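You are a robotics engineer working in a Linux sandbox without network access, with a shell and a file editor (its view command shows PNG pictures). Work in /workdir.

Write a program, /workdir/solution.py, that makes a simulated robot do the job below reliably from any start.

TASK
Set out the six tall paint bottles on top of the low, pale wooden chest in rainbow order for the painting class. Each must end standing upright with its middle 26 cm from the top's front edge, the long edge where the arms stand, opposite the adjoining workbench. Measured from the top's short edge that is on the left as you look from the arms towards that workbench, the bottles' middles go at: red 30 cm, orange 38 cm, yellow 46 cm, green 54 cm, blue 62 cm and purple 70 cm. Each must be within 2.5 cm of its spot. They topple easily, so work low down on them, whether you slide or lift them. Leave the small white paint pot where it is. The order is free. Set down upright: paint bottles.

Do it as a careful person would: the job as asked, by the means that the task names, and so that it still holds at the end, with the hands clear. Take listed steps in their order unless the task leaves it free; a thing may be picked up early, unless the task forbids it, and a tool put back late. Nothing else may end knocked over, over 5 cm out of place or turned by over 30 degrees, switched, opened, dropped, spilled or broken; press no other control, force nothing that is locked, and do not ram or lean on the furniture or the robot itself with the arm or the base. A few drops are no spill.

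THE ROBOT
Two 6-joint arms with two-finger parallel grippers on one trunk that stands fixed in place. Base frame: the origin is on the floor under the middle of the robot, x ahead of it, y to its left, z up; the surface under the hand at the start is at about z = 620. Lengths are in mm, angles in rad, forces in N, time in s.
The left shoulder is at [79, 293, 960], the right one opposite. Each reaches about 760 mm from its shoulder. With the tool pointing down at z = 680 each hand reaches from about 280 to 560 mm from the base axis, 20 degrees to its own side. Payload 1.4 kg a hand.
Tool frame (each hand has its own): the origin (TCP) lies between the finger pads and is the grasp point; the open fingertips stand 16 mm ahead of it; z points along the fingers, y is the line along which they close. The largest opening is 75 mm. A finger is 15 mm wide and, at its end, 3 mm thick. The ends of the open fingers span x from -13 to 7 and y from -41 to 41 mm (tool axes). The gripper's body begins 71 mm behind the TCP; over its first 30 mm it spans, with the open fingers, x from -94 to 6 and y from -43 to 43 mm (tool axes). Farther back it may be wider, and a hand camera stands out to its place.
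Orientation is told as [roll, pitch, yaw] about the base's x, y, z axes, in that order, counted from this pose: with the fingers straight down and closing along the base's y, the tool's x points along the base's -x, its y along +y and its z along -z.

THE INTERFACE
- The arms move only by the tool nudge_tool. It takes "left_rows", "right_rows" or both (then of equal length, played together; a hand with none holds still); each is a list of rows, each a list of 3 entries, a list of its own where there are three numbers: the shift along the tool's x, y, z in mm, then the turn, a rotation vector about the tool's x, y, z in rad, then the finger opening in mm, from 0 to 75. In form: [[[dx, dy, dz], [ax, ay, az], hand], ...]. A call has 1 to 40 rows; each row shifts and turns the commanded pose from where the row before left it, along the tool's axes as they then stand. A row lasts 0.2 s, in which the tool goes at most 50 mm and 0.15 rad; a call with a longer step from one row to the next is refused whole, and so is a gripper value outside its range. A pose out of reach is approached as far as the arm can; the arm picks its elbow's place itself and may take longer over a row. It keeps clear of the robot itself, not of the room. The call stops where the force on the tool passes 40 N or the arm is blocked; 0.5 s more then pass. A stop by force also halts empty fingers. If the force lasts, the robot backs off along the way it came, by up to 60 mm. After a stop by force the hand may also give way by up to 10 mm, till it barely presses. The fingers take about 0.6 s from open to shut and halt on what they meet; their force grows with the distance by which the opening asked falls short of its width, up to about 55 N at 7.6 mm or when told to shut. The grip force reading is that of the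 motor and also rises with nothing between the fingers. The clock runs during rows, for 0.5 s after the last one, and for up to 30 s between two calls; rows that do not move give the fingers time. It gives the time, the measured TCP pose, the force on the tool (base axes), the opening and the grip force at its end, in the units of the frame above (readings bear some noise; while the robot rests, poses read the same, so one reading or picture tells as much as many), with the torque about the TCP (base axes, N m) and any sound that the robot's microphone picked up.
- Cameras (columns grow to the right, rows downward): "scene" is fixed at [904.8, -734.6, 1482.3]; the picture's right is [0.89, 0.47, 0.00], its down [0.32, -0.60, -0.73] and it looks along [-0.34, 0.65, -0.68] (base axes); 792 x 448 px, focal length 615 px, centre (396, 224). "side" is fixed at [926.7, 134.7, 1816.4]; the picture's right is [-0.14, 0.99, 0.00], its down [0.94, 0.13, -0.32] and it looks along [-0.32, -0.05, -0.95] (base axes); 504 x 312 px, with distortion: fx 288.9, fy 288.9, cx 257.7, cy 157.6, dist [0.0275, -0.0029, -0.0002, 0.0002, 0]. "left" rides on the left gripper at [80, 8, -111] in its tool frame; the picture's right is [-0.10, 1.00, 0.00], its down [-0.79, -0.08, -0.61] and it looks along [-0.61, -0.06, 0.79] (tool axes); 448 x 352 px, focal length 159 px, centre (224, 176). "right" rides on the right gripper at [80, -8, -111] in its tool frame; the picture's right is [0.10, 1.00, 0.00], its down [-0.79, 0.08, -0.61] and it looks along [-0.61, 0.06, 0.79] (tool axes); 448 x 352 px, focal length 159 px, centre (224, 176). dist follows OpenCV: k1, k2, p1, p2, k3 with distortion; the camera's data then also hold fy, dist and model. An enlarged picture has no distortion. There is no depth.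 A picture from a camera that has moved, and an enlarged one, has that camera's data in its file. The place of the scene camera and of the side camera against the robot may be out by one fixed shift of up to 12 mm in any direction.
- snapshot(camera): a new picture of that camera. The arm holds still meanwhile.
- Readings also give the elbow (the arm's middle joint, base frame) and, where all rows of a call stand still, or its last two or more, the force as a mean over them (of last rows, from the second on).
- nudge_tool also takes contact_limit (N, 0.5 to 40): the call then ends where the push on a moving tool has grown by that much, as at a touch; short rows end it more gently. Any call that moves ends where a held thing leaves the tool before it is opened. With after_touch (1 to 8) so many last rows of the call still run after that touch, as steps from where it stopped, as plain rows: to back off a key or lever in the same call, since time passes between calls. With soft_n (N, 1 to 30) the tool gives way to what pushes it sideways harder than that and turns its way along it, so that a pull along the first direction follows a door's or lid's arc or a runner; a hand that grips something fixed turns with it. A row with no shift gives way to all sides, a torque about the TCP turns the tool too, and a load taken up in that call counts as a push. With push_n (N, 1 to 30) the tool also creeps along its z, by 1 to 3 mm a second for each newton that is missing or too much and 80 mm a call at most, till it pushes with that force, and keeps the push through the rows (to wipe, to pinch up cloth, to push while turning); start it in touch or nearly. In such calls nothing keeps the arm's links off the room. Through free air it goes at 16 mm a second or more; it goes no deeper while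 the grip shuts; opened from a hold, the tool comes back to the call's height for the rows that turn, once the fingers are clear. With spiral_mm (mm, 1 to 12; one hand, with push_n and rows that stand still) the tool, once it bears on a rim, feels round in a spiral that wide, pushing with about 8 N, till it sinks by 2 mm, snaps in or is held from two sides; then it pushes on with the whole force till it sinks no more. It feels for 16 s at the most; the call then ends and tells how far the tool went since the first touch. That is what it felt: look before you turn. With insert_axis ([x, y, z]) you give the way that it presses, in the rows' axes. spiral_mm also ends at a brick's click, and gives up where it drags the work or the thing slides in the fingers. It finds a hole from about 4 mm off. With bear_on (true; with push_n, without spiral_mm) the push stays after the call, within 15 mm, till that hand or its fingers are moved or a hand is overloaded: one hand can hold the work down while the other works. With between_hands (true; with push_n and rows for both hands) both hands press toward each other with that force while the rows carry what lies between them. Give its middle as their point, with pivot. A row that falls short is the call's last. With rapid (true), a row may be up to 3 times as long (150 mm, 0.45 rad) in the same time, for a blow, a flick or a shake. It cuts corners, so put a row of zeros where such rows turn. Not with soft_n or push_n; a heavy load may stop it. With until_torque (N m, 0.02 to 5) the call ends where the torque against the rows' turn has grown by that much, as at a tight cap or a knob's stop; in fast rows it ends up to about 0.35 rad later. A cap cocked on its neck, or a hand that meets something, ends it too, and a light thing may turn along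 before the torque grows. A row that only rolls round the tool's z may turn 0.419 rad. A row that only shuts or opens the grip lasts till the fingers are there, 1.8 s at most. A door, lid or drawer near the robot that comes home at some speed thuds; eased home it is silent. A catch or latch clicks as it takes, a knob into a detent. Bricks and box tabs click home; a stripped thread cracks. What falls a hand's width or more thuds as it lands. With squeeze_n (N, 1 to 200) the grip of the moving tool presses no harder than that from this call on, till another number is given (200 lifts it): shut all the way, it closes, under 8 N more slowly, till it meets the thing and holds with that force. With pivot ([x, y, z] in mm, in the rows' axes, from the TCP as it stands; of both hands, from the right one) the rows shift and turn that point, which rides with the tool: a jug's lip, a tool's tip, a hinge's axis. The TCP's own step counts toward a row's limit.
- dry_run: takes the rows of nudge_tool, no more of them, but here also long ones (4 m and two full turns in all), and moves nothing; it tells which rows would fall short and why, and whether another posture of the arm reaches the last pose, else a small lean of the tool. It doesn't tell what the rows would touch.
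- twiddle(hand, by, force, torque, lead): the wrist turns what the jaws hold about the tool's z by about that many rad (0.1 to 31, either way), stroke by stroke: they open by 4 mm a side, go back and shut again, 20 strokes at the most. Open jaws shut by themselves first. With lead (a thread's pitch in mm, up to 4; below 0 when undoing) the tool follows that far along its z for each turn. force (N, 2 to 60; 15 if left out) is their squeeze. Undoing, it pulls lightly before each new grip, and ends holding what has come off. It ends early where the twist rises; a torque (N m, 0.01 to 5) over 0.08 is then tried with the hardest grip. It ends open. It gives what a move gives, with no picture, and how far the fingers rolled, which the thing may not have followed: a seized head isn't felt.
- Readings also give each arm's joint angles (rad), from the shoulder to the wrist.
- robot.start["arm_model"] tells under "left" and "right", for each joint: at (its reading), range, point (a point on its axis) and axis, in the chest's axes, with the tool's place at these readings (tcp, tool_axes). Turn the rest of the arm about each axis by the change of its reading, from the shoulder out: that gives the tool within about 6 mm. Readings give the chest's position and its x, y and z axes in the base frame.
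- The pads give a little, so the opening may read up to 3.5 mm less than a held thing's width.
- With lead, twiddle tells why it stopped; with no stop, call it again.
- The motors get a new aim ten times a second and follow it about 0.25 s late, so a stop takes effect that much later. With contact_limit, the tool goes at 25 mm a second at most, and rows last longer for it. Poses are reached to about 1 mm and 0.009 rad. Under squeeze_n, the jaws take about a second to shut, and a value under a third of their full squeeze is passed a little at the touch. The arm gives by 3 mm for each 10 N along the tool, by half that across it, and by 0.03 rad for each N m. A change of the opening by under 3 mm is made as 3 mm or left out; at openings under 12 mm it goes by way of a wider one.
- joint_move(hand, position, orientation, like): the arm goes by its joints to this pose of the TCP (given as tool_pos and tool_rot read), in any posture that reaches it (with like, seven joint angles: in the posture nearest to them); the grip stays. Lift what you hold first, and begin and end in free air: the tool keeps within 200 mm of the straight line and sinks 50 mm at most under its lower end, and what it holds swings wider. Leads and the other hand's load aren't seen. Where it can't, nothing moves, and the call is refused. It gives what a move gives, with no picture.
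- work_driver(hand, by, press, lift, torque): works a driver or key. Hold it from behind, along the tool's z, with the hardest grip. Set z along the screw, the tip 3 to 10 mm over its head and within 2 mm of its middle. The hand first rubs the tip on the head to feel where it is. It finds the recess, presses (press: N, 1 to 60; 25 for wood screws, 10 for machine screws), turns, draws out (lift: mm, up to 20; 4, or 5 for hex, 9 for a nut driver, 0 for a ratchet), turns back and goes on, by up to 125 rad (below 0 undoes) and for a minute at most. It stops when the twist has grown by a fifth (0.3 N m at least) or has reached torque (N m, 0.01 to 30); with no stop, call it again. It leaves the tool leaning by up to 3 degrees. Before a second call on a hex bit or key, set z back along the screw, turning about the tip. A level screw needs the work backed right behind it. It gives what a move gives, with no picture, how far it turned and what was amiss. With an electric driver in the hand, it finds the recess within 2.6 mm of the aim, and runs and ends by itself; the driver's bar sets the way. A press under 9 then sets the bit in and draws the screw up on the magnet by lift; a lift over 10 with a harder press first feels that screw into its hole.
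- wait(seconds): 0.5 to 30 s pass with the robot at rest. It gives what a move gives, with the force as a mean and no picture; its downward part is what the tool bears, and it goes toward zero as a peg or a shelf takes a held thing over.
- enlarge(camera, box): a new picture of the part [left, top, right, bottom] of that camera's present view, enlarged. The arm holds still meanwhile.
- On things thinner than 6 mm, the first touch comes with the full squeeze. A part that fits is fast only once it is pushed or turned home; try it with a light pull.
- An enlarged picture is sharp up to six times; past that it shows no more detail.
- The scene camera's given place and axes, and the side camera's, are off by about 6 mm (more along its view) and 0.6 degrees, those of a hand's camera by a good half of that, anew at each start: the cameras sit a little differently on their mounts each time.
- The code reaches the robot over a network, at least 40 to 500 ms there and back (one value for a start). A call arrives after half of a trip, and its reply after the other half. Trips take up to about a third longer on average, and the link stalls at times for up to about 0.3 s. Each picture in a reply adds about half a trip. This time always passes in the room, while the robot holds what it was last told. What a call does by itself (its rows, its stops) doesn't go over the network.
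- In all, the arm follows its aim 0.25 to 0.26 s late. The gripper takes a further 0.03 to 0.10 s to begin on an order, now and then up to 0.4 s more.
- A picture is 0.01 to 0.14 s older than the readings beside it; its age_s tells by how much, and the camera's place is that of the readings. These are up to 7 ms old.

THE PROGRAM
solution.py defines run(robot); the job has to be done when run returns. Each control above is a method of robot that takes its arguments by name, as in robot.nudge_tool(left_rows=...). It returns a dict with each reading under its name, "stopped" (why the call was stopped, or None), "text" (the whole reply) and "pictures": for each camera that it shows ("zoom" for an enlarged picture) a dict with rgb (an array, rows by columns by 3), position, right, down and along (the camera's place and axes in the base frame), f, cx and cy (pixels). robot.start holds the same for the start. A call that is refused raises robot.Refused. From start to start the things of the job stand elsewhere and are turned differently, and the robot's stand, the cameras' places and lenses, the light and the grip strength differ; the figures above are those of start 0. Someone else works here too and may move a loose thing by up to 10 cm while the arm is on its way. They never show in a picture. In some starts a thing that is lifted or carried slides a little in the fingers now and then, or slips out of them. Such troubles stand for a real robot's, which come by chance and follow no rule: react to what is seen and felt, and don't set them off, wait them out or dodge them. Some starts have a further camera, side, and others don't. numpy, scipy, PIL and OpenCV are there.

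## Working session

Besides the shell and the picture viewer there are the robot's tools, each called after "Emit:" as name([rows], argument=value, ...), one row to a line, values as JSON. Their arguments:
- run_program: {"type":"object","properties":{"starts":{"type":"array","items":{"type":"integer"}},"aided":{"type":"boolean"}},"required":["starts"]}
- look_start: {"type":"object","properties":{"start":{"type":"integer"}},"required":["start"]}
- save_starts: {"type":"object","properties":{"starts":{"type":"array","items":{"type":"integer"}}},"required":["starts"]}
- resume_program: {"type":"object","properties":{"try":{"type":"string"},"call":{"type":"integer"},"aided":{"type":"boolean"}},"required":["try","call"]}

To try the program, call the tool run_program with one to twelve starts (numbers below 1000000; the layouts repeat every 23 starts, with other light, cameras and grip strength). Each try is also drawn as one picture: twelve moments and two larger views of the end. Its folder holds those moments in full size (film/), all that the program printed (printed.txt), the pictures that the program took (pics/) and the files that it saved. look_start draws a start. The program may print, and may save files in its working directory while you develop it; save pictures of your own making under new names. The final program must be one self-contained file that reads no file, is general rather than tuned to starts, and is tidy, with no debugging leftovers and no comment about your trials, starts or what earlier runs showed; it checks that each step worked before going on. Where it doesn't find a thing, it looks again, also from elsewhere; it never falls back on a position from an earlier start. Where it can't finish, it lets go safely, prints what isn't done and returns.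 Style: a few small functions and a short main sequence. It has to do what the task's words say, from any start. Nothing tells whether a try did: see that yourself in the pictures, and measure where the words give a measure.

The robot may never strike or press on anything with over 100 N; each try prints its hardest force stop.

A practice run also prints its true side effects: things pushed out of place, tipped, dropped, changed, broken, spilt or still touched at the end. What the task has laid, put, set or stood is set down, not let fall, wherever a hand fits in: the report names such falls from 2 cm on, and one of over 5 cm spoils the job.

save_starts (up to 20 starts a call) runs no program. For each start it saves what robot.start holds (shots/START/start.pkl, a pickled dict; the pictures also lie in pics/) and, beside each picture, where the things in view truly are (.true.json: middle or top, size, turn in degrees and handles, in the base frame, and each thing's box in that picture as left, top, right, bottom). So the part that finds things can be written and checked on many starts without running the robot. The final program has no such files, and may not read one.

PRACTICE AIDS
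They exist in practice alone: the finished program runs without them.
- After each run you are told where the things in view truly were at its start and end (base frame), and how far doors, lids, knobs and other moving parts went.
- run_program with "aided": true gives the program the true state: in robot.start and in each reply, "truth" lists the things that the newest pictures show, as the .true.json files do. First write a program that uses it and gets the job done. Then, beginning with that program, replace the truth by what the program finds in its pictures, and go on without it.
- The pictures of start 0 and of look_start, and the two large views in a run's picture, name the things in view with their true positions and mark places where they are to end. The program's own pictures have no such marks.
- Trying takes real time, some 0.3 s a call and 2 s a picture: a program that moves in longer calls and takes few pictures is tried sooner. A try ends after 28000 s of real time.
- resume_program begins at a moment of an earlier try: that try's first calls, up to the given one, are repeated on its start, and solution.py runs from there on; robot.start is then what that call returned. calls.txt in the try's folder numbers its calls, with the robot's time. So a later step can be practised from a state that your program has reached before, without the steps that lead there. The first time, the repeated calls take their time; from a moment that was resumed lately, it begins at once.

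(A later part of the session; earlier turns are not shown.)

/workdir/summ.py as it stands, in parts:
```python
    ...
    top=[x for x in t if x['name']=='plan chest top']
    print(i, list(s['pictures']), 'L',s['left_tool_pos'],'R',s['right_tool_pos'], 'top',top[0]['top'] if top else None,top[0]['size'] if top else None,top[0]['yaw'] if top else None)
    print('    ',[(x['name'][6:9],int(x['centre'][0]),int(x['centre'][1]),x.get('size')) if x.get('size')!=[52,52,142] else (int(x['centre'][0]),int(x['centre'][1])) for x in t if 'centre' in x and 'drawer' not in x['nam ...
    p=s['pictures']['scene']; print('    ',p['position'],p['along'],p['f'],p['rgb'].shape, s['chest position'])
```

View /workdir/m0.png

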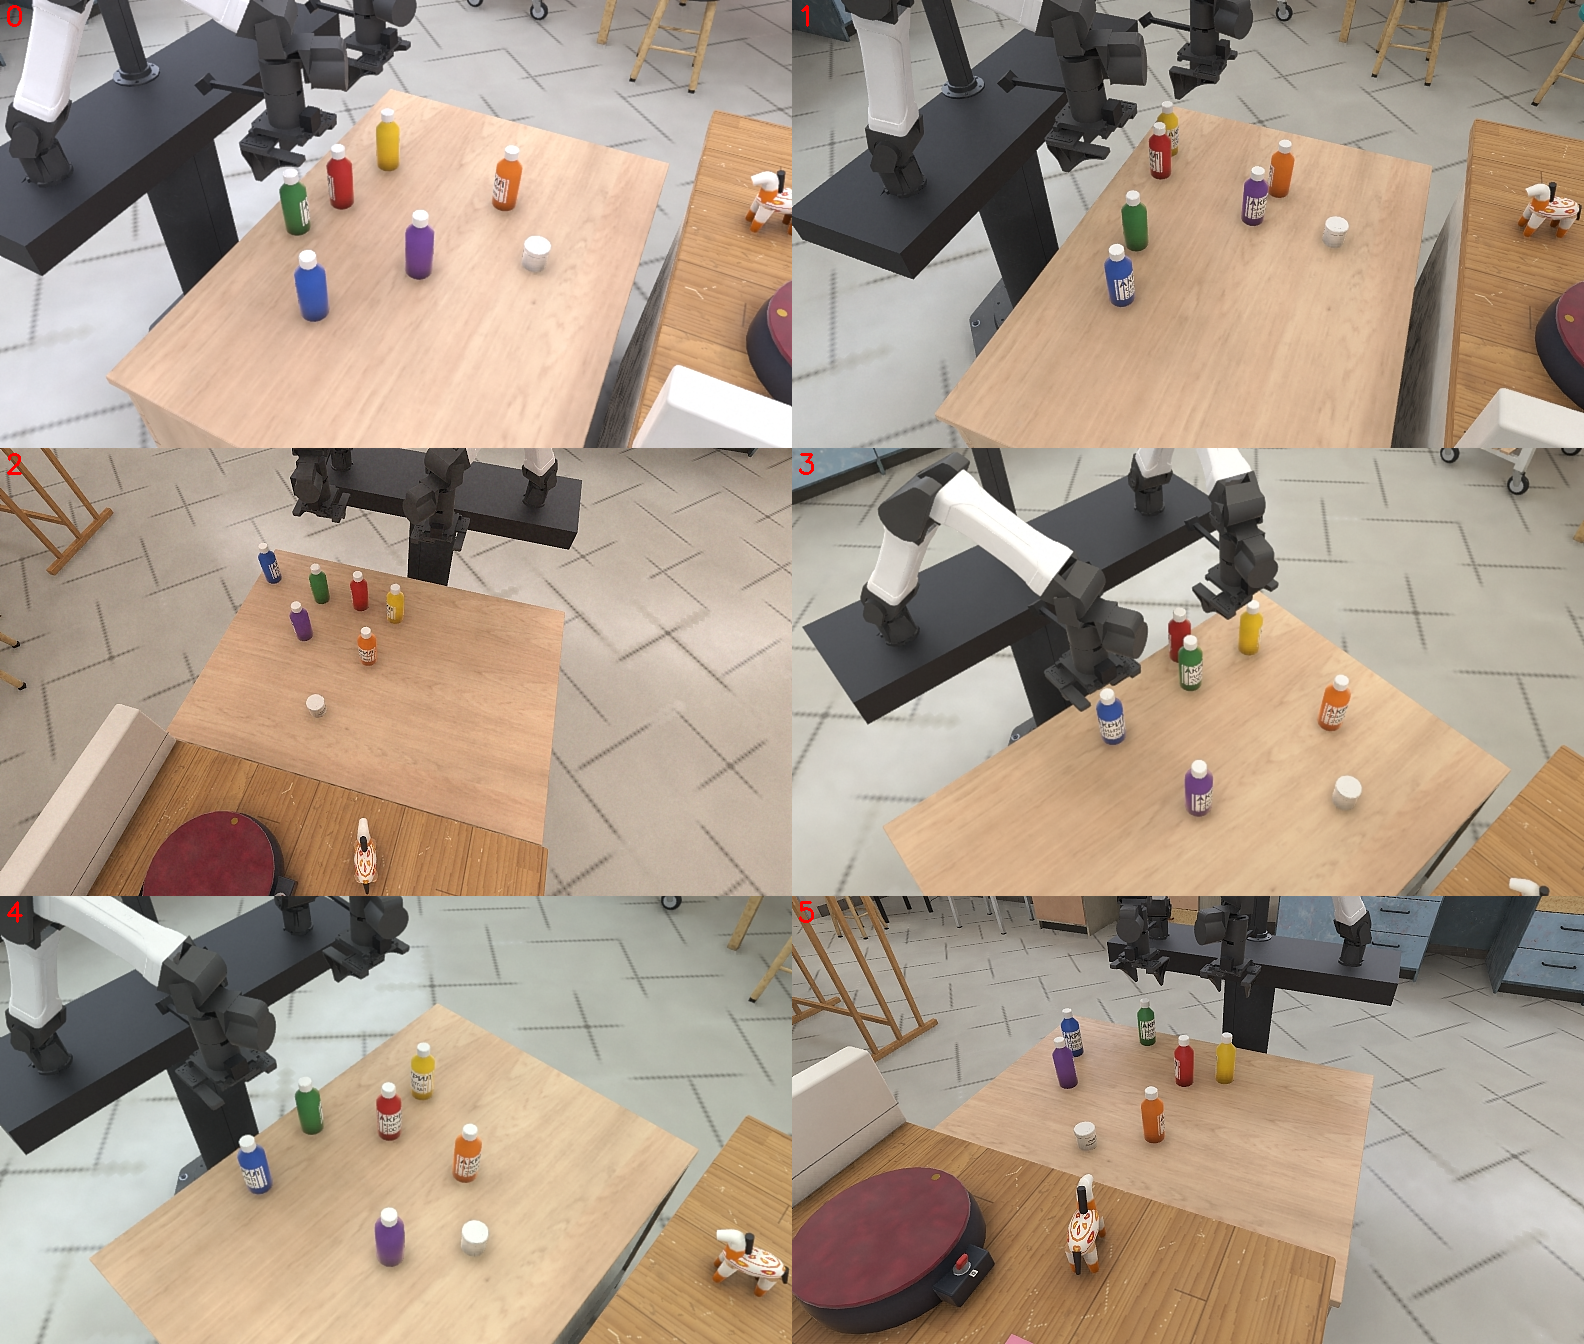

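View /workdir/m1.png

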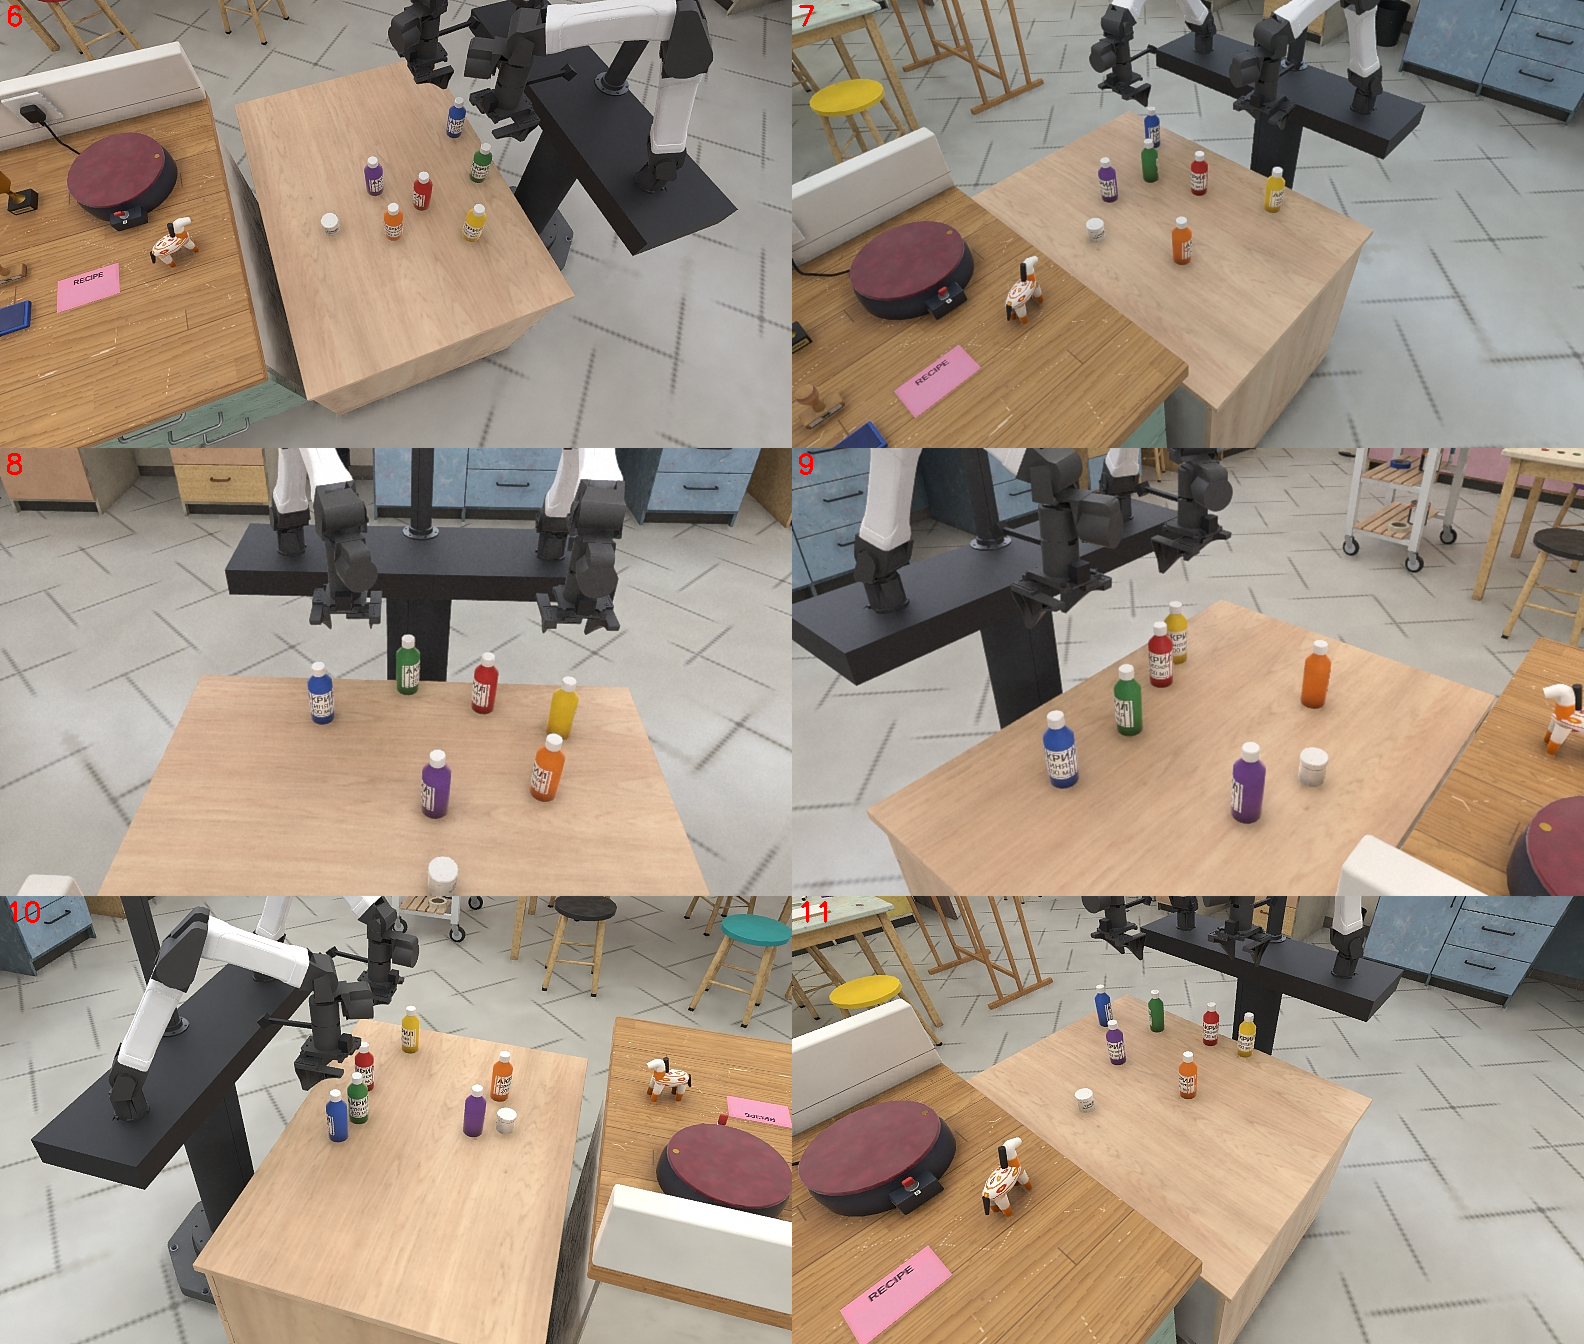

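View /workdir/m2.png

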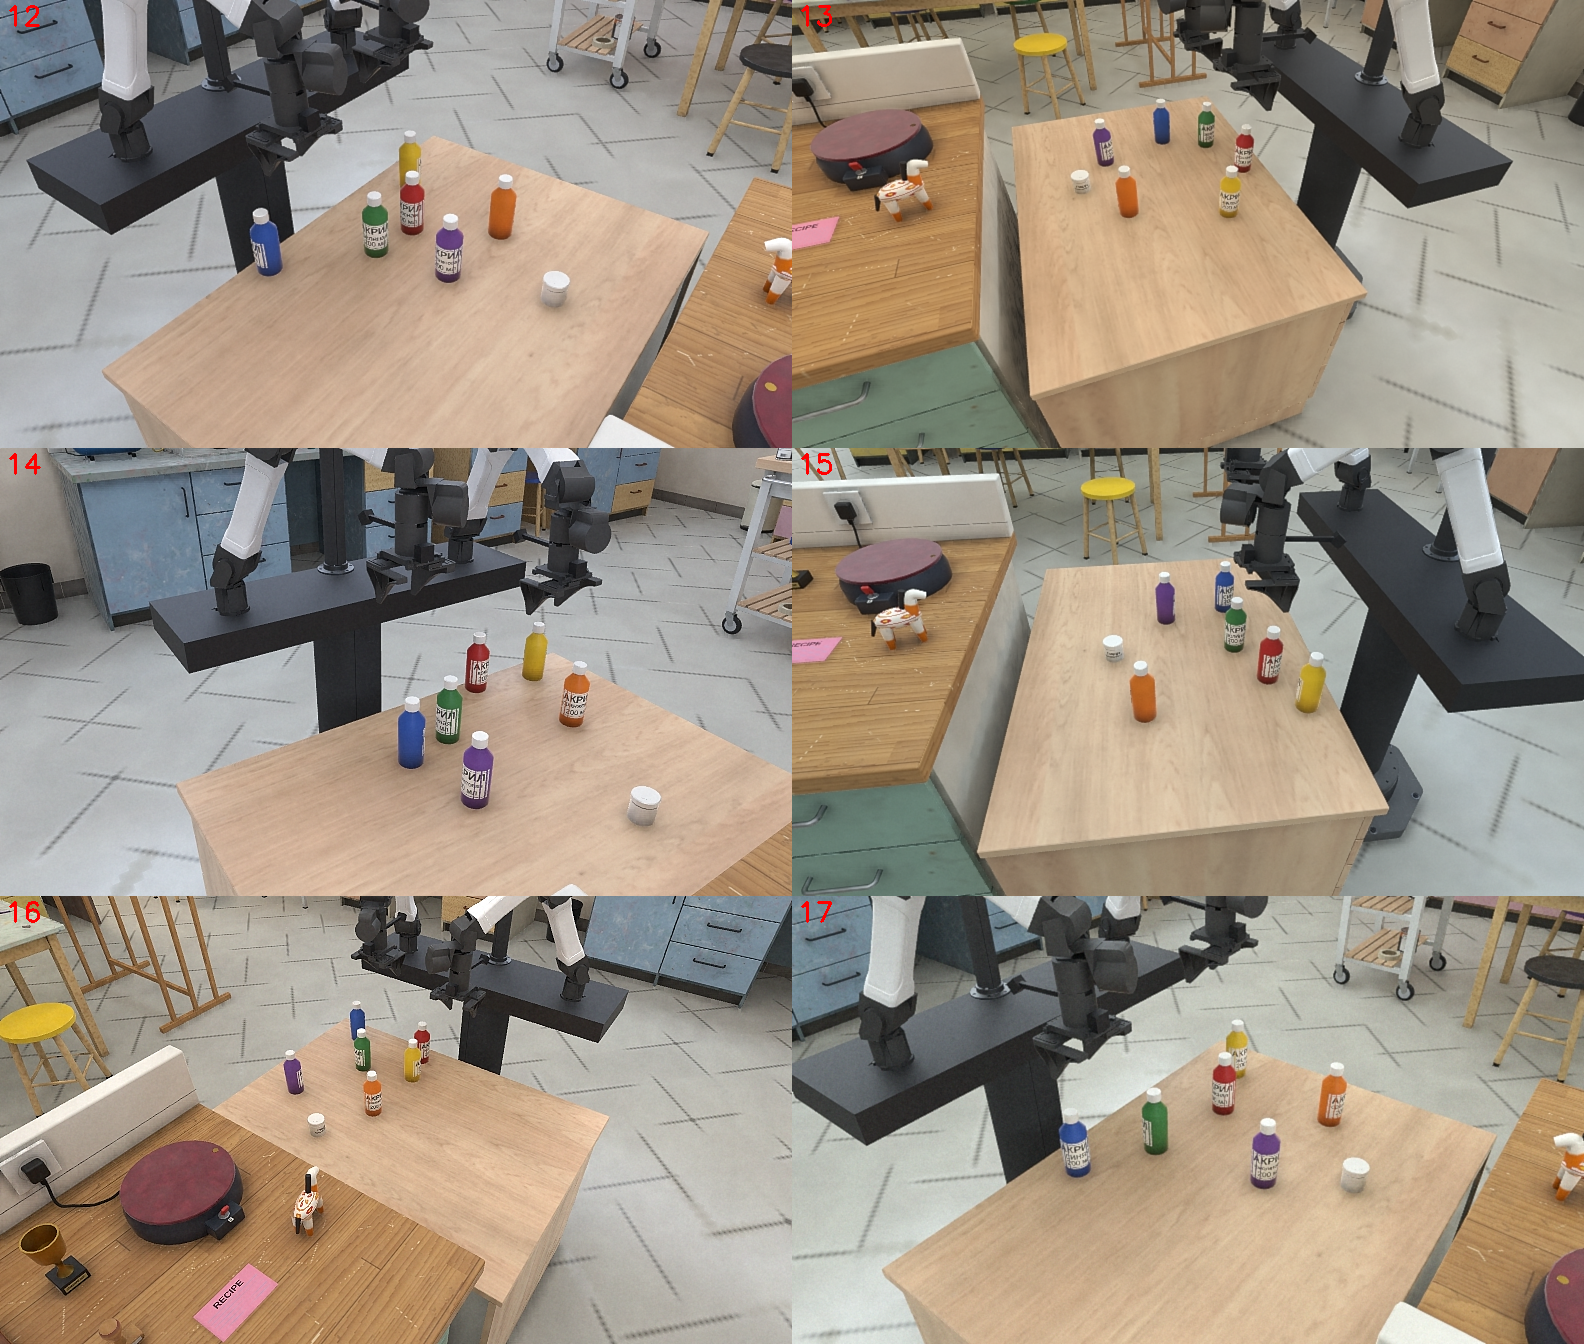

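```bash
cd /workdir; python3 - <<'E'
import pickle,numpy as np,cv2
for k in range(2):
    ims=[]
    for i in range(k*4,k*4+4):
        s=pickle.load(open(f'/workdir/shots/{i}/start.pkl','rb'))
        r=[]
        for c in ['left','right','side']:
            im=s['pictures'][c]['rgb'].copy()
            print(i,c,im.shape,s['pictures'][c]['f'],s['pictures'][c].get('dist'), s['pictures'][c]['position'])
            im=cv2.resize(im,(int(im.shape[1]*352/im.shape[0]),352))
            cv2.putText(im,str(i),(5,25),0,0.9,(255,0,0),2)
            r.append(im)
        r=np.hstack(r); r=np.pad(r,((0,0),(0,max(0,1550-r.shape[1])),(0,0)))[:,:1550]
        ims.append(r)
    cv2.imwrite(f'/workdir/m{k}.png',np.vstack(ims)[:,:,::-1])
E
```

```text
0 left (352, 448, 3) 158.6 None [271.9 185.5 981.7]
0 right (352, 448, 3) 158.6 None [ 292.5 -138.2  989.7]
0 side (312, 504, 3) 288.9 [ 0.0275 -0.0029 -0.0002  0.0002  0.    ] [ 926.7  134.7 1816.4]
1 left (352, 448, 3) 158.6 None [321.7 171.1 989.7]
1 right (352, 448, 3) 158.6 None [ 266.4 -196.6 1046. ]
1 side (312, 504, 3) 351.9 [ 0.0275 -0.0029 -0.0002  0.0002  0.    ] [ 991.3  923.6 1762. ]
2 left (352, 448, 3) 158.6 None [ 246.7   77.8 1009.2]
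2 right (352, 448, 3) 158.6 None [ 234.9 -246.4 1004.2]
2 side (312, 504, 3) 289.4 [ 0.0275 -0.0029 -0.0002  0.0002  0.    ] [ 830.3  473.6 2124.6]
3 left (352, 448, 3) 158.6 None [312.6 209.3 981.9]
3 right (352, 448, 3) 158.6 None [ 298.1 -120.1  964. ]
3 side (312, 504, 3) 410.4 [ 0.0275 -0.0029 -0.0002  0.0002  0.    ] [ 448.8 -598.2 2143.4]
4 left (352, 448, 3) 158.6 None [ 264.4  201.3 1050.7]
4 right (352, 448, 3) 158.6 None [ 287.2 -149.2 1007.2]
4 side (312, 504, 3) 417.7 [ 0.0275 -0.0029 -0.0002  0.0002  0.    ] [1122.7   35.9 2141.7]
5 left (352, 448, 3) 158.6 None [250.   49.6 962.4]
5 right (352, 448, 3) 158.6 None [ 255.9 -215.9  954.9]
5 side (312, 504, 3) 338.1 [ 0.0275 -0.0029 -0.0002  0.0002  0.    ] [ 988.7  -16.5 1790.8]
6 left (352, 448, 3) 158.6 None [ 240.8   99.7 1054.8]
6 right (352, 448, 3) 158.6 None [ 309.1 -176.6  998.6]
6 side (312, 504, 3) 417.7 [ 0.0275 -0.0029 -0.0002  0.0002  0.    ] [ 524.3 1447.2 1897.9]
7 left (352, 448, 3) 158.6 None [ 274.7  179.1 1019.6]
7 right (352, 448, 3) 158.6 None [ 349.8 -264.2  954.6]
7 side (312, 504, 3) 390.9 [ 0.0275 -0.0029 -0.0002  0.0002  0.    ] [1138.8 -665.5 1440.2]
```

View /workdir/m0.png

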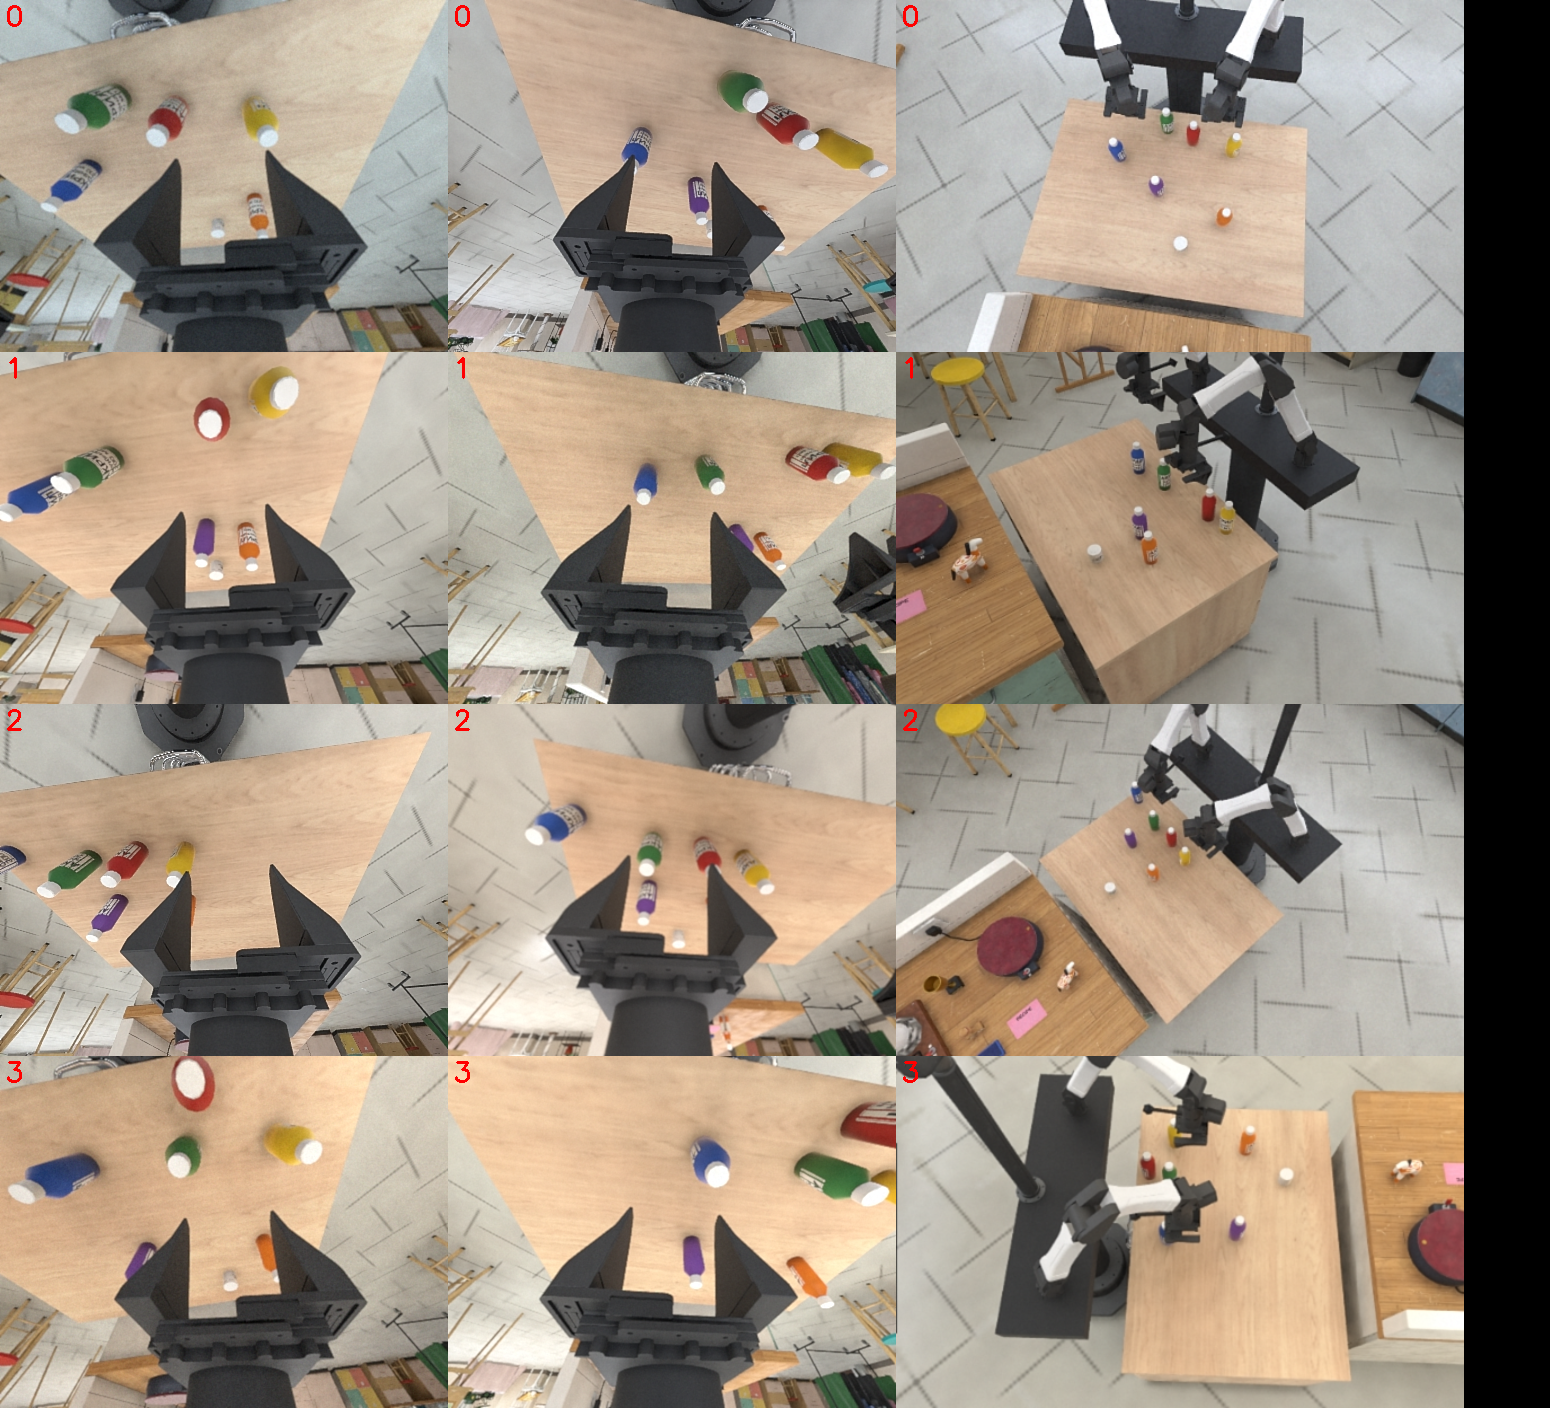

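Emit:
look_start(start=22)

```text
t: 0.0
left_tool_pos: [327.9, 56.3, 925.1]
left_tool_rot: [-0.007, -0.002, -0.004]
left_contact_force: [-1.3, 0.2, 0.8]
left_torque: [-0.01, 0.0, -0.02]
left_grip_width: 75.1
left_grip_force: 0.1
left_joint angles: [0.661, 0.489, 0.0, 1.433, 1.215, 1.566, 0.658]
left_elbow: [173.8, 212.0, 1193.0]
right_tool_pos: [328.9, -217.8, 917.3]
right_tool_rot: [0.007, -0.002, 0.0]
right_contact_force: [-0.5, 0.2, -0.4]
right_torque: [0.03, 0.03, 0.0]
right_grip_width: 75.1
right_grip_force: 0.1
right_joint angles: [0.255, 0.22, 0.0, 1.831, 1.086, 1.566, 0.255]
right_elbow: [135.0, -280.1, 1217.9]
chest position: [-0.0, 0.0, 960.0]
chest axes: [[1.0, -0.0004, 0.0], [0.0004, 1.0, 0.0], [0.0, 0.0, 1.0]]
pictures: runs/003_start22/pics/000_scene.png, runs/003_start22/pics/000_right.png, runs/003_start22/pics/000_left.png, runs/003_start22/pics/000_side.png
```

View /workdir/runs/003_start22/pics/000_scene.png

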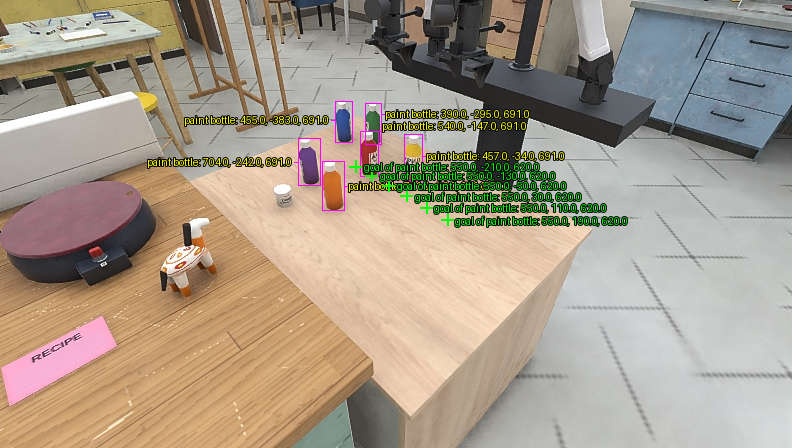

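```bash
cd /workdir; cat > kin.py <<'E'
import numpy as np
from scipy.spatial.transform import Rotation as Rot
R0=np.diag([-1.,1,-1])
def rot(rpy): return Rot.from_euler('xyz',rpy).as_matrix()@R0
def rpy(R): return Rot.from_matrix(R@R0).as_euler('xyz')
def fk(m,q,chest=np.array([0,0,960.])):
    R=np.eye(3);t=np.zeros(3);pts=[]
    for i in range(7):
        a=np.array(m['axis'][i]);p=np.array(m['point'][i])
        pts.append(R@p+t+chest)
        if not a.any(): continue
        Ri=Rot.from_rotvec(a/np.linalg.norm(a)*(q[i]-m['at'][i])).as_matrix()
        t=t+R@(p-Ri@p);R=R@Ri
    return R@np.array(m['tcp'])+t+chest,R@np.array(m['tool_axes']).T,np.array(pts)
E
python3 - <<'E'
import pickle,numpy as np
from kin import *
np.set_printoptions(precision=2,suppress=True)
for i in [0,5,22]:
  s=pickle.load(open(f'shots/{i}/start.pkl','rb'))
  for h in ['left','right']:
    m=s['arm_model'][h]
    p,R,pts=fk(m,[0,0,0,np.pi/2,0,np.pi/2,0])
    print(i,h,p,R.T.ravel(),pts.ravel())
m=s['arm_model']['left']
for j in [0,1,3,4,5,6]:
    q=np.array([0,0,0,np.pi/2,0,np.pi/2,0]);q[j]+=.3
    for h in ['left','right']:
        p,R,pts=fk(s['arm_model'][h],q);print(j,h,p,R.T.ravel())
E
```

```text
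0 left [ 565.36  299.99 1239.91] [ 0.  0. -1.  0.  1.  0.  1. -0.  0.] [  60.    300.    919.1    80.03  299.94  960.     80.03  299.94  960.
   80.09  299.94 1223.97  325.04  300.   1283.96  399.03  299.96 1323.5
  434.34  299.98 1283.96]
0 right [ 565.32 -299.94 1239.97] [-0.  0. -1. -0.  1.  0.  1.  0. -0.] [  60.   -300.    919.1    79.99 -299.92  960.     79.99 -299.92  960.
   79.97 -299.98 1224.    325.02 -299.92 1284.01  399.01 -300.02 1323.5
  434.32 -299.99 1283.96]
5 left [ 565.33  299.99 1240.01] [ 0.  0. -1.  0.  1.  0.  1.  0.  0.] [  60.    300.    919.1    79.96  299.95  960.     79.96  299.95  960.
   80.    299.98 1223.97  325.04  299.98 1284.05  399.06  299.94 1323.55
  434.34  299.94 1284.03]
5 right [ 565.35 -300.01 1239.95] [ 0.  0. -1.  0.  1.  0.  1. -0.  0.] [  60.   -300.    919.1    80.   -299.98  960.     80.   -299.98  960.
   80.03 -300.03 1223.98  325.02 -299.94 1284.01  398.96 -300.03 1323.49
  434.32 -299.96 1283.98]
22 left [ 565.33  300.04 1239.94] [-0.  0. -1.  0.  1.  0.  1. -0. -0.] [  60.    300.    919.1    80.02  299.99  960.     80.02  299.99  960.
   79.97  299.99 1223.93  325.    299.95 1283.97  399.03  300.02 1323.53
  434.3   299.97 1283.96]
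22 right [ 565.33 -299.94 1239.88] [-0. -0. -1. -0.  1. -0.  1.  0. -0.] [  60.   -300.    919.1    80.06 -299.94  960.     80.06 -299.94  960.
   80.04 -299.94 1223.97  325.04 -299.92 1283.95  399.01 -300.02 1323.39
  434.34 -300.01 1283.93]
0 left [ 542.77  150.71 1239.94] [-0.    0.   -1.    0.3   0.96  0.    0.96 -0.3  -0.  ]
0 right [ 542.74 -150.61 1239.88] [-0.   -0.   -1.   -0.3   0.96 -0.    0.96  0.3  -0.  ]
1 left [ 626.38  300.04 1084.02] [-0.3   0.   -0.96  0.    1.    0.    0.96 -0.   -0.3 ]
1 right [ 626.36 -299.93 1083.97] [-0.3  -0.   -0.96 -0.    1.    0.    0.96  0.   -0.3 ]
3 left [ 548.38  300.04 1095.8 ] [-0.3   0.   -0.96  0.    1.    0.    0.96 -0.   -0.3 ]
3 right [ 548.35 -299.94 1095.75] [-0.3  -0.   -0.96 -0.    1.    0.    0.96  0.   -0.3 ]
4 left [ 541.58  300.04 1170.89] [-0.3   0.   -0.96  0.    1.    0.    0.96 -0.   -0.3 ]
4 right [ 541.57 -299.94 1170.84] [-0.3  -0.   -0.96 -0.    1.    0.    0.96  0.   -0.3 ]
5 left [ 557.89  349.19 1239.94] [-0.    0.   -1.   -0.3   0.96  0.    0.96  0.3  -0.  ]
5 right [ 557.92 -349.09 1239.87] [-0.   -0.   -1.    0.3   0.96 -0.    0.96 -0.3  -0.  ]
6 left [ 565.33  287.04 1241.89] [-0.   -0.3  -0.96 -0.    0.96 -0.3   1.   -0.   -0.  ]
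6 right [ 565.32 -286.92 1241.86] [-0.    0.3  -0.96 -0.    0.96  0.3   1.    0.   -0.  ]
```

```bash
cd /workdir; cat >> kin.py <<'E'

SIDE={'left':1,'right':-1}
def ik(hand,p,R):
    """returns joints (n,6), reach slack"""
    p=np.asarray(p,float);x,y,z=R[...,:,0],R[...,:,1],R[...,:,2]
    W=p-44*x-166.3*z-np.array([60,300*SIDE[hand],960.])
    az=np.arctan2(W[...,1],W[...,0]);c,s=np.cos(az),np.sin(az)
    fw=lambda v:v[...,0]*c+v[...,1]*s
    lat=lambda v:-v[...,0]*s+v[...,1]*c
    dip=np.arctan2(-z[...,2],fw(z))
    swing=np.arcsin(np.clip(lat(z),-1,1))
    roll=np.arctan2(-(x[...,2]*np.cos(dip)+fw(x)*np.sin(dip))*0+ (fw(y)*np.sin(dip)+y[...,2]*np.cos(dip)),-(fw(x)*np.sin(dip)+x[...,2]*np.cos(dip)))
    r=fw(W)-20-74*np.cos(dip);h=W[...,2]+74*np.sin(dip)
    d=np.hypot(r,h);L1,L2=264,252.2
    a=np.arccos(np.clip((L1**2+d**2-L2**2)/(2*L1*d),-1,1))
    b=np.arccos(np.clip((L1**2+L2**2-d**2)/(2*L1*L2),-1,1))
    q2=np.pi/2-np.arctan2(h,r)-a
    q4=np.pi-b+0.2402
    q5=dip-(q2+q4-np.pi/2)
    return np.stack([-SIDE[hand]*az,q2,q4,q5,np.pi/2+SIDE[hand]*swing,SIDE[hand]*roll],-1),L1+L2-d
E
python3 - <<'E'
import pickle,numpy as np
from kin import *
np.set_printoptions(precision=3,suppress=True)
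s=pickle.load(open(f'shots/0/start.pkl','rb'))
rng=np.random.default_rng(0)
for h in ['left','right']:
  for k in range(3):
    q=np.array([rng.uniform(-1,1),rng.uniform(0,1.2),0,rng.uniform(.5,2),rng.uniform(-1,1),rng.uniform(.3,2.8),rng.uniform(-2,2)])
    p,R,_=fk(s['arm_model'][h],q);print(np.delete(q,2),ik(h,p,R))
E
```

```text
[ 0.274  0.324  0.561 -0.967  2.333  1.651] (array([ 0.274,  0.324,  0.561, -0.967,  2.333, -1.651]), np.float64(6.630644489564077))
[ 0.213  0.875  1.315  0.87   2.34  -1.989] (array([0.213, 0.876, 1.315, 0.87 , 2.34 , 1.989]), np.float64(72.73288356962138))
[ 0.715  0.04   1.594 -0.649  2.458  0.166] (array([ 0.715,  0.041,  1.595, -0.649,  2.458, -0.166]), np.float64(113.8278888435621))
[-0.401  0.507  0.542 -0.751  1.977  0.589] (array([-0.401,  0.508,  0.54 , -0.75 ,  1.977, -0.589]), np.float64(5.788352873670874))
[0.231 0.46  1.996 0.962 2.014 0.602] (array([ 0.231,  0.461,  1.996,  0.962,  2.014, -0.602]), np.float64(186.28529340377838))
[ 0.377  0.467  0.703  0.443  1.613 -0.759] (array([0.377, 0.467, 0.702, 0.443, 1.613, 0.759]), np.float64(13.685498827286494))
```

```bash
cd /workdir; sed -i 's/SIDE\[hand\]\*roll\]/-SIDE[hand]*roll]/' kin.py
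cat kin.py > solution.py; cat >> solution.py <<'E'
import pickle
LO=np.array([-2.58,-1.53,.04,-1.53,.04,-2.05]);HI=np.array([3.0,2.05,3.05,1.53,3.1,2.05])
def proj(c,P):
    d=P-c['position'];return np.array([c['cx']+c['f']*(d@c['right'])/(d@c['along']),c['cy']+c['f']*(d@c['down'])/(d@c['along'])])
def run(robot):
    sc=robot.start['pictures']['scene']
    out=[]
    robot.joint_move(hand='right',position=[300,-450,950],orientation=[0,0,0])
    C=np.array([450,150,950.])
    v=sc['position']-C;v/=np.linalg.norm(v)
    for name,ax,sg in [('y',1,1),('y-',1,-1),('x-',0,-1),('x',0,1),('z',2,1)]:
        best=None
        for t in np.linspace(0,2*np.pi,72,endpoint=False):
            e=np.zeros(3);e[ax]=sg
            R=Rot.from_rotvec(v*t).as_matrix()@Rot.align_vectors([v],[e])[0].as_matrix()
            p=C-R@np.array([-20,0,-90])
            q,sl=ik('left',p,R)
            m=min((q-LO).min(),(HI-q).min(),sl/50,(p[2]-820)/100)
            if best is None or m>best[0]:best=(m,p,R)
        print(name,best[0])
        if best[0]<0.02: continue
        try:
            r=robot.joint_move(hand='left',position=best[1].tolist(),orientation=rpy(best[2]).tolist())
        except robot.Refused as e:
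            print('refused',e);continue
        print(r['text'])
        u=proj(sc,C)
        z=robot.enlarge(camera='scene',box=[int(max(0,u[0]-130)),int(max(0,u[1]-130)),int(u[0]+130),int(u[1]+130)])
        print(z['text'],list(z))
        out.append((name,r['left_tool_pos'],r['left_tool_rot'],z['pictures']['zoom']))
    pickle.dump(out,open('views.pkl','wb'))
E
```

```text
(no output)
```

Emit:
run_program(starts=[3])

```text
start 3: the program ran to its end; ended at 11 s after 9 calls; force stops 0; side effects: none; picture: runs/004_start3/film.png
truly, at the start (base frame, mm): paint bottle middle [287.0, 192.0, 691.0], turned -99.0 degrees; plan chest top top [600.0, -10.0, 620.0], turned -90.0 degrees; paint bottle middle [641.0, 305.0, 691.0], turned 89.0 degrees; paint bottle middle [376.0, 328.0, 691.0], turned -171.0 degrees; paint bottle middle [365.0, 155.0, 691.0], turned 104.0 degrees; paint bottle middle [365.0, -59.0, 691.0], turned 59.0 degrees; paint bottle middle [602.0, -35.0, 691.0], turned 121.0 degrees; top plan chest drawer middle [531.0, -10.0, 532.0], slid to 0.0 (shut 0.0, open 613.0); paint pot middle [780.0, 183.0, 646.0], turned 180.0 degrees
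truly, at the end (base frame, mm): paint bottle middle [287.0, 192.0, 691.0], turned -99.0 degrees; plan chest top top [600.0, -10.0, 620.0], turned -90.0 degrees; paint bottle middle [641.0, 305.0, 691.0], turned 89.0 degrees; paint bottle middle [376.0, 328.0, 691.0], turned -171.0 degrees; paint bottle middle [365.0, 155.0, 691.0], turned 104.0 degrees; paint bottle middle [365.0, -59.0, 691.0], turned 59.0 degrees; paint bottle middle [602.0, -35.0, 691.0], turned 121.0 degrees; top plan chest drawer middle [531.0, -10.0, 532.0], slid to 0.0 (shut 0.0, open 613.0)
truly, parts that move: top plan chest drawer slides from 0 (shut) to 613 (open) mm: 0 at the start, 0 to 0 on the way, 0 at the end
_tool_rot: [-1.014, -0.669, 1.565]
left_contact_force: [2.3, -2.0, -1.4]
left_torque: [0.05, 0.1, -0.07]
left_grip_width: 75.1
left_grip_force: 0.1
left_joint angles: [0.452, 0.374, 0.0, 2.192, -0.408, 2.293, 1.236]
left_elbow: [165.1, 249.0, 1205.8]
right_tool_pos: [302.7, -451.8, 948.1]
right_tool_rot: [-0.007, 0.002, -0.004]
right_contact_force: [3.1, -1.7, 0.6]
right_torque: [-0.07, -0.01, 0.02]
right_grip_width: 75.1
right_grip_force: 0.1
right_joint angles: [-0.483, 0.204, 0.0, 1.726, 1.21, 1.578, -0.48]
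right_elbow: [125.1, -334.0, 1218.9]
chest position: [-0.1, -0.1, 960.2]
chest axes: [[1.0, 0.0, 0.0], [0.0, 1.0, 0.0], [0.0, 0.0, 1.0]]
1.72 times; it has an f, cx and cy of its own ['stopped', 'text', '1.72 times; it has an f, cx and cy of its own', 'pictures']
x- 0.7671615459022882
t: 8.2
left_tool_pos: [515.2, 188.0, 899.3]
left_tool_rot: [0.932, -0.749, -0.778]
left_contact_force: [-5.3, 3.1, 1.4]
left_torque: [-0.1, -0.07, -0.01]
left_grip_width: 75.1
left_grip_force: 0.1
left_joint angles: [0.496, 0.41, 0.0, 2.075, -0.295, 2.29, -0.276]
left_elbow: [170.2, 239.9, 1202.0]
right_tool_pos: [302.7, -451.8, 948.1]
right_tool_rot: [-0.007, 0.002, -0.004]
right_contact_force: [3.5, -1.1, 0.3]
right_torque: [-0.06, 0.0, -0.02]
right_grip_width: 75.1
right_grip_force: 0.1
right_joint angles: [-0.483, 0.204, 0.0, 1.726, 1.21, 1.578, -0.48]
right_elbow: [125.1, -334.0, 1218.9]
chest position: [-0.1, -0.1, 960.2]
chest axes: [[1.0, 0.0, 0.0], [0.0, 1.0, 0.0], [0.0, 0.0, 1.0]]
1.72 times; it has an f, cx and cy of its own ['stopped', 'text', '1.72 times; it has an f, cx and cy of its own', 'pictures']
x 0.17680018394283437
t: 10.7
left_tool_pos: [429.8, 63.2, 930.3]
left_tool_rot: [0.974, 0.749, 2.344]
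left_contact_force: [-4.7, -1.8, 0.7]
left_torque: [0.05, -0.1, -0.07]
left_grip_width: 75.1
left_grip_force: 0.0
left_joint angles: [0.178, 0.792, 0.0, 1.461, 1.278, 0.461, 1.868]
left_elbow: [265.1, 263.0, 1145.2]
right_tool_pos: [302.8, -451.6, 948.1]
right_tool_rot: [-0.007, 0.002, -0.004]
right_contact_force: [3.8, -1.7, 0.6]
right_torque: [-0.07, -0.04, -0.04]
right_grip_width: 75.1
right_grip_force: 0.0
right_joint angles: [-0.483, 0.204, 0.0, 1.726, 1.21, 1.578, -0.48]
right_elbow: [125.1, -334.0, 1218.9]
chest position: [-0.1, -0.1, 960.2]
chest axes: [[1.0, 0.0, 0.0], [0.0, 1.0, 0.0], [0.0, 0.0, 1.0]]
1.72 times; it has an f, cx and cy of its own ['stopped', 'text', '1.72 times; it has an f, cx and cy of its own', 'pictures']
z -0.7851877262142739
```

```bash
cd /workdir; ls runs/004_start3 runs/004_start3/pics; cat runs/004_start3/calls.txt; grep -E "^(x|y|z)-? |left_tool" runs/004_start3/printed.txt; cat > grid.py <<'E'
import pickle,numpy as np,cv2,sys
from kin import *
V=pickle.load(open(sys.argv[1],'rb'))
ims=[]
for name,p,r,c in V:
    R=rot(r);p=np.array(p)
    # resample onto tool plane
    S=2.2
    zz,uu=np.meshgrid(np.arange(-300,40,1/S),np.arange(-140,140,1/S))
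    if name[0]=='y': L=np.stack([uu,0*uu,zz],-1)
    else: L=np.stack([0*uu-20,uu,zz],-1)
    d=L@R.T+p-c['position']
    u=c['cx']+c['f']*(d@c['right'])/(d@c['along']);v=c['cy']+c['f']*(d@c['down'])/(d@c['along'])
    im=cv2.remap(c['rgb'],u.astype('f4')-.5,v.astype('f4')-.5,cv2.INTER_CUBIC)
    im=(255*(im/255.)**.55).astype('u1')
    for z in range(-300,40,20):
        x=int((z+300)*S);cv2.line(im,(x,0),(x,im.shape[0]),(255,0,0) if z==0 else (0,200,255),1) if z%40==0 else None
        if z%40==0:cv2.putText(im,str(z),(x+2,12),0,.4,(255,0,0))
    for z in range(-120,140,40):
        x=int((z+140)*S);cv2.line(im,(0,x),(im.shape[1],x),(255,0,0) if z==0 else (0,200,255),1);cv2.putText(im,str(z),(2,x-2),0,.4,(255,0,0))
    cv2.putText(im,name,(40,50),0,1,(255,0,0),2)
    ims.append(im)
while len(ims)%2:ims.append(ims[0]*0)
cv2.imwrite('m0.png',np.vstack([np.hstack(ims[i:i+2]) for i in range(0,len(ims),2)])[:,:,::-1])
E
python3 grid.py runs/004_start3/views.pkl
```

```text
runs/004_start3:
calls.txt
film
film.png
pics
printed.txt
solution.py
views.pkl

runs/004_start3/pics:
000_left.json
000_left.png
000_right.json
000_right.png
000_scene.json
000_scene.png
000_side.json
000_side.png
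003_zoom.json
003_zoom.png
006_zoom.json
006_zoom.png
008_zoom.json
008_zoom.png
010_zoom.json
010_zoom.png
1 1.6 s joint_move
2 3.4 s joint_move
3 3.8 s enlarge
4 6.1 s joint_move
5 6.4 s enlarge
6 8.2 s joint_move
7 8.6 s enlarge
8 10.7 s joint_move
9 11.1 s enlarge
y 0.2482831271388577
left_tool_pos: [528.5, 170.1, 900.1]
left_tool_rot: [0.834, 0.445, -1.899]
y- 0.7986241227559727
left_tool_pos: [526.9, 161.1, 895.9]
left_tool_rot: [-1.014, -0.669, 1.565]
x- 0.7671615459022882
left_tool_pos: [515.2, 188.0, 899.3]
left_tool_rot: [0.932, -0.749, -0.778]
x 0.17680018394283437
left_tool_pos: [429.8, 63.2, 930.3]
left_tool_rot: [0.974, 0.749, 2.344]
z -0.7851877262142739
```

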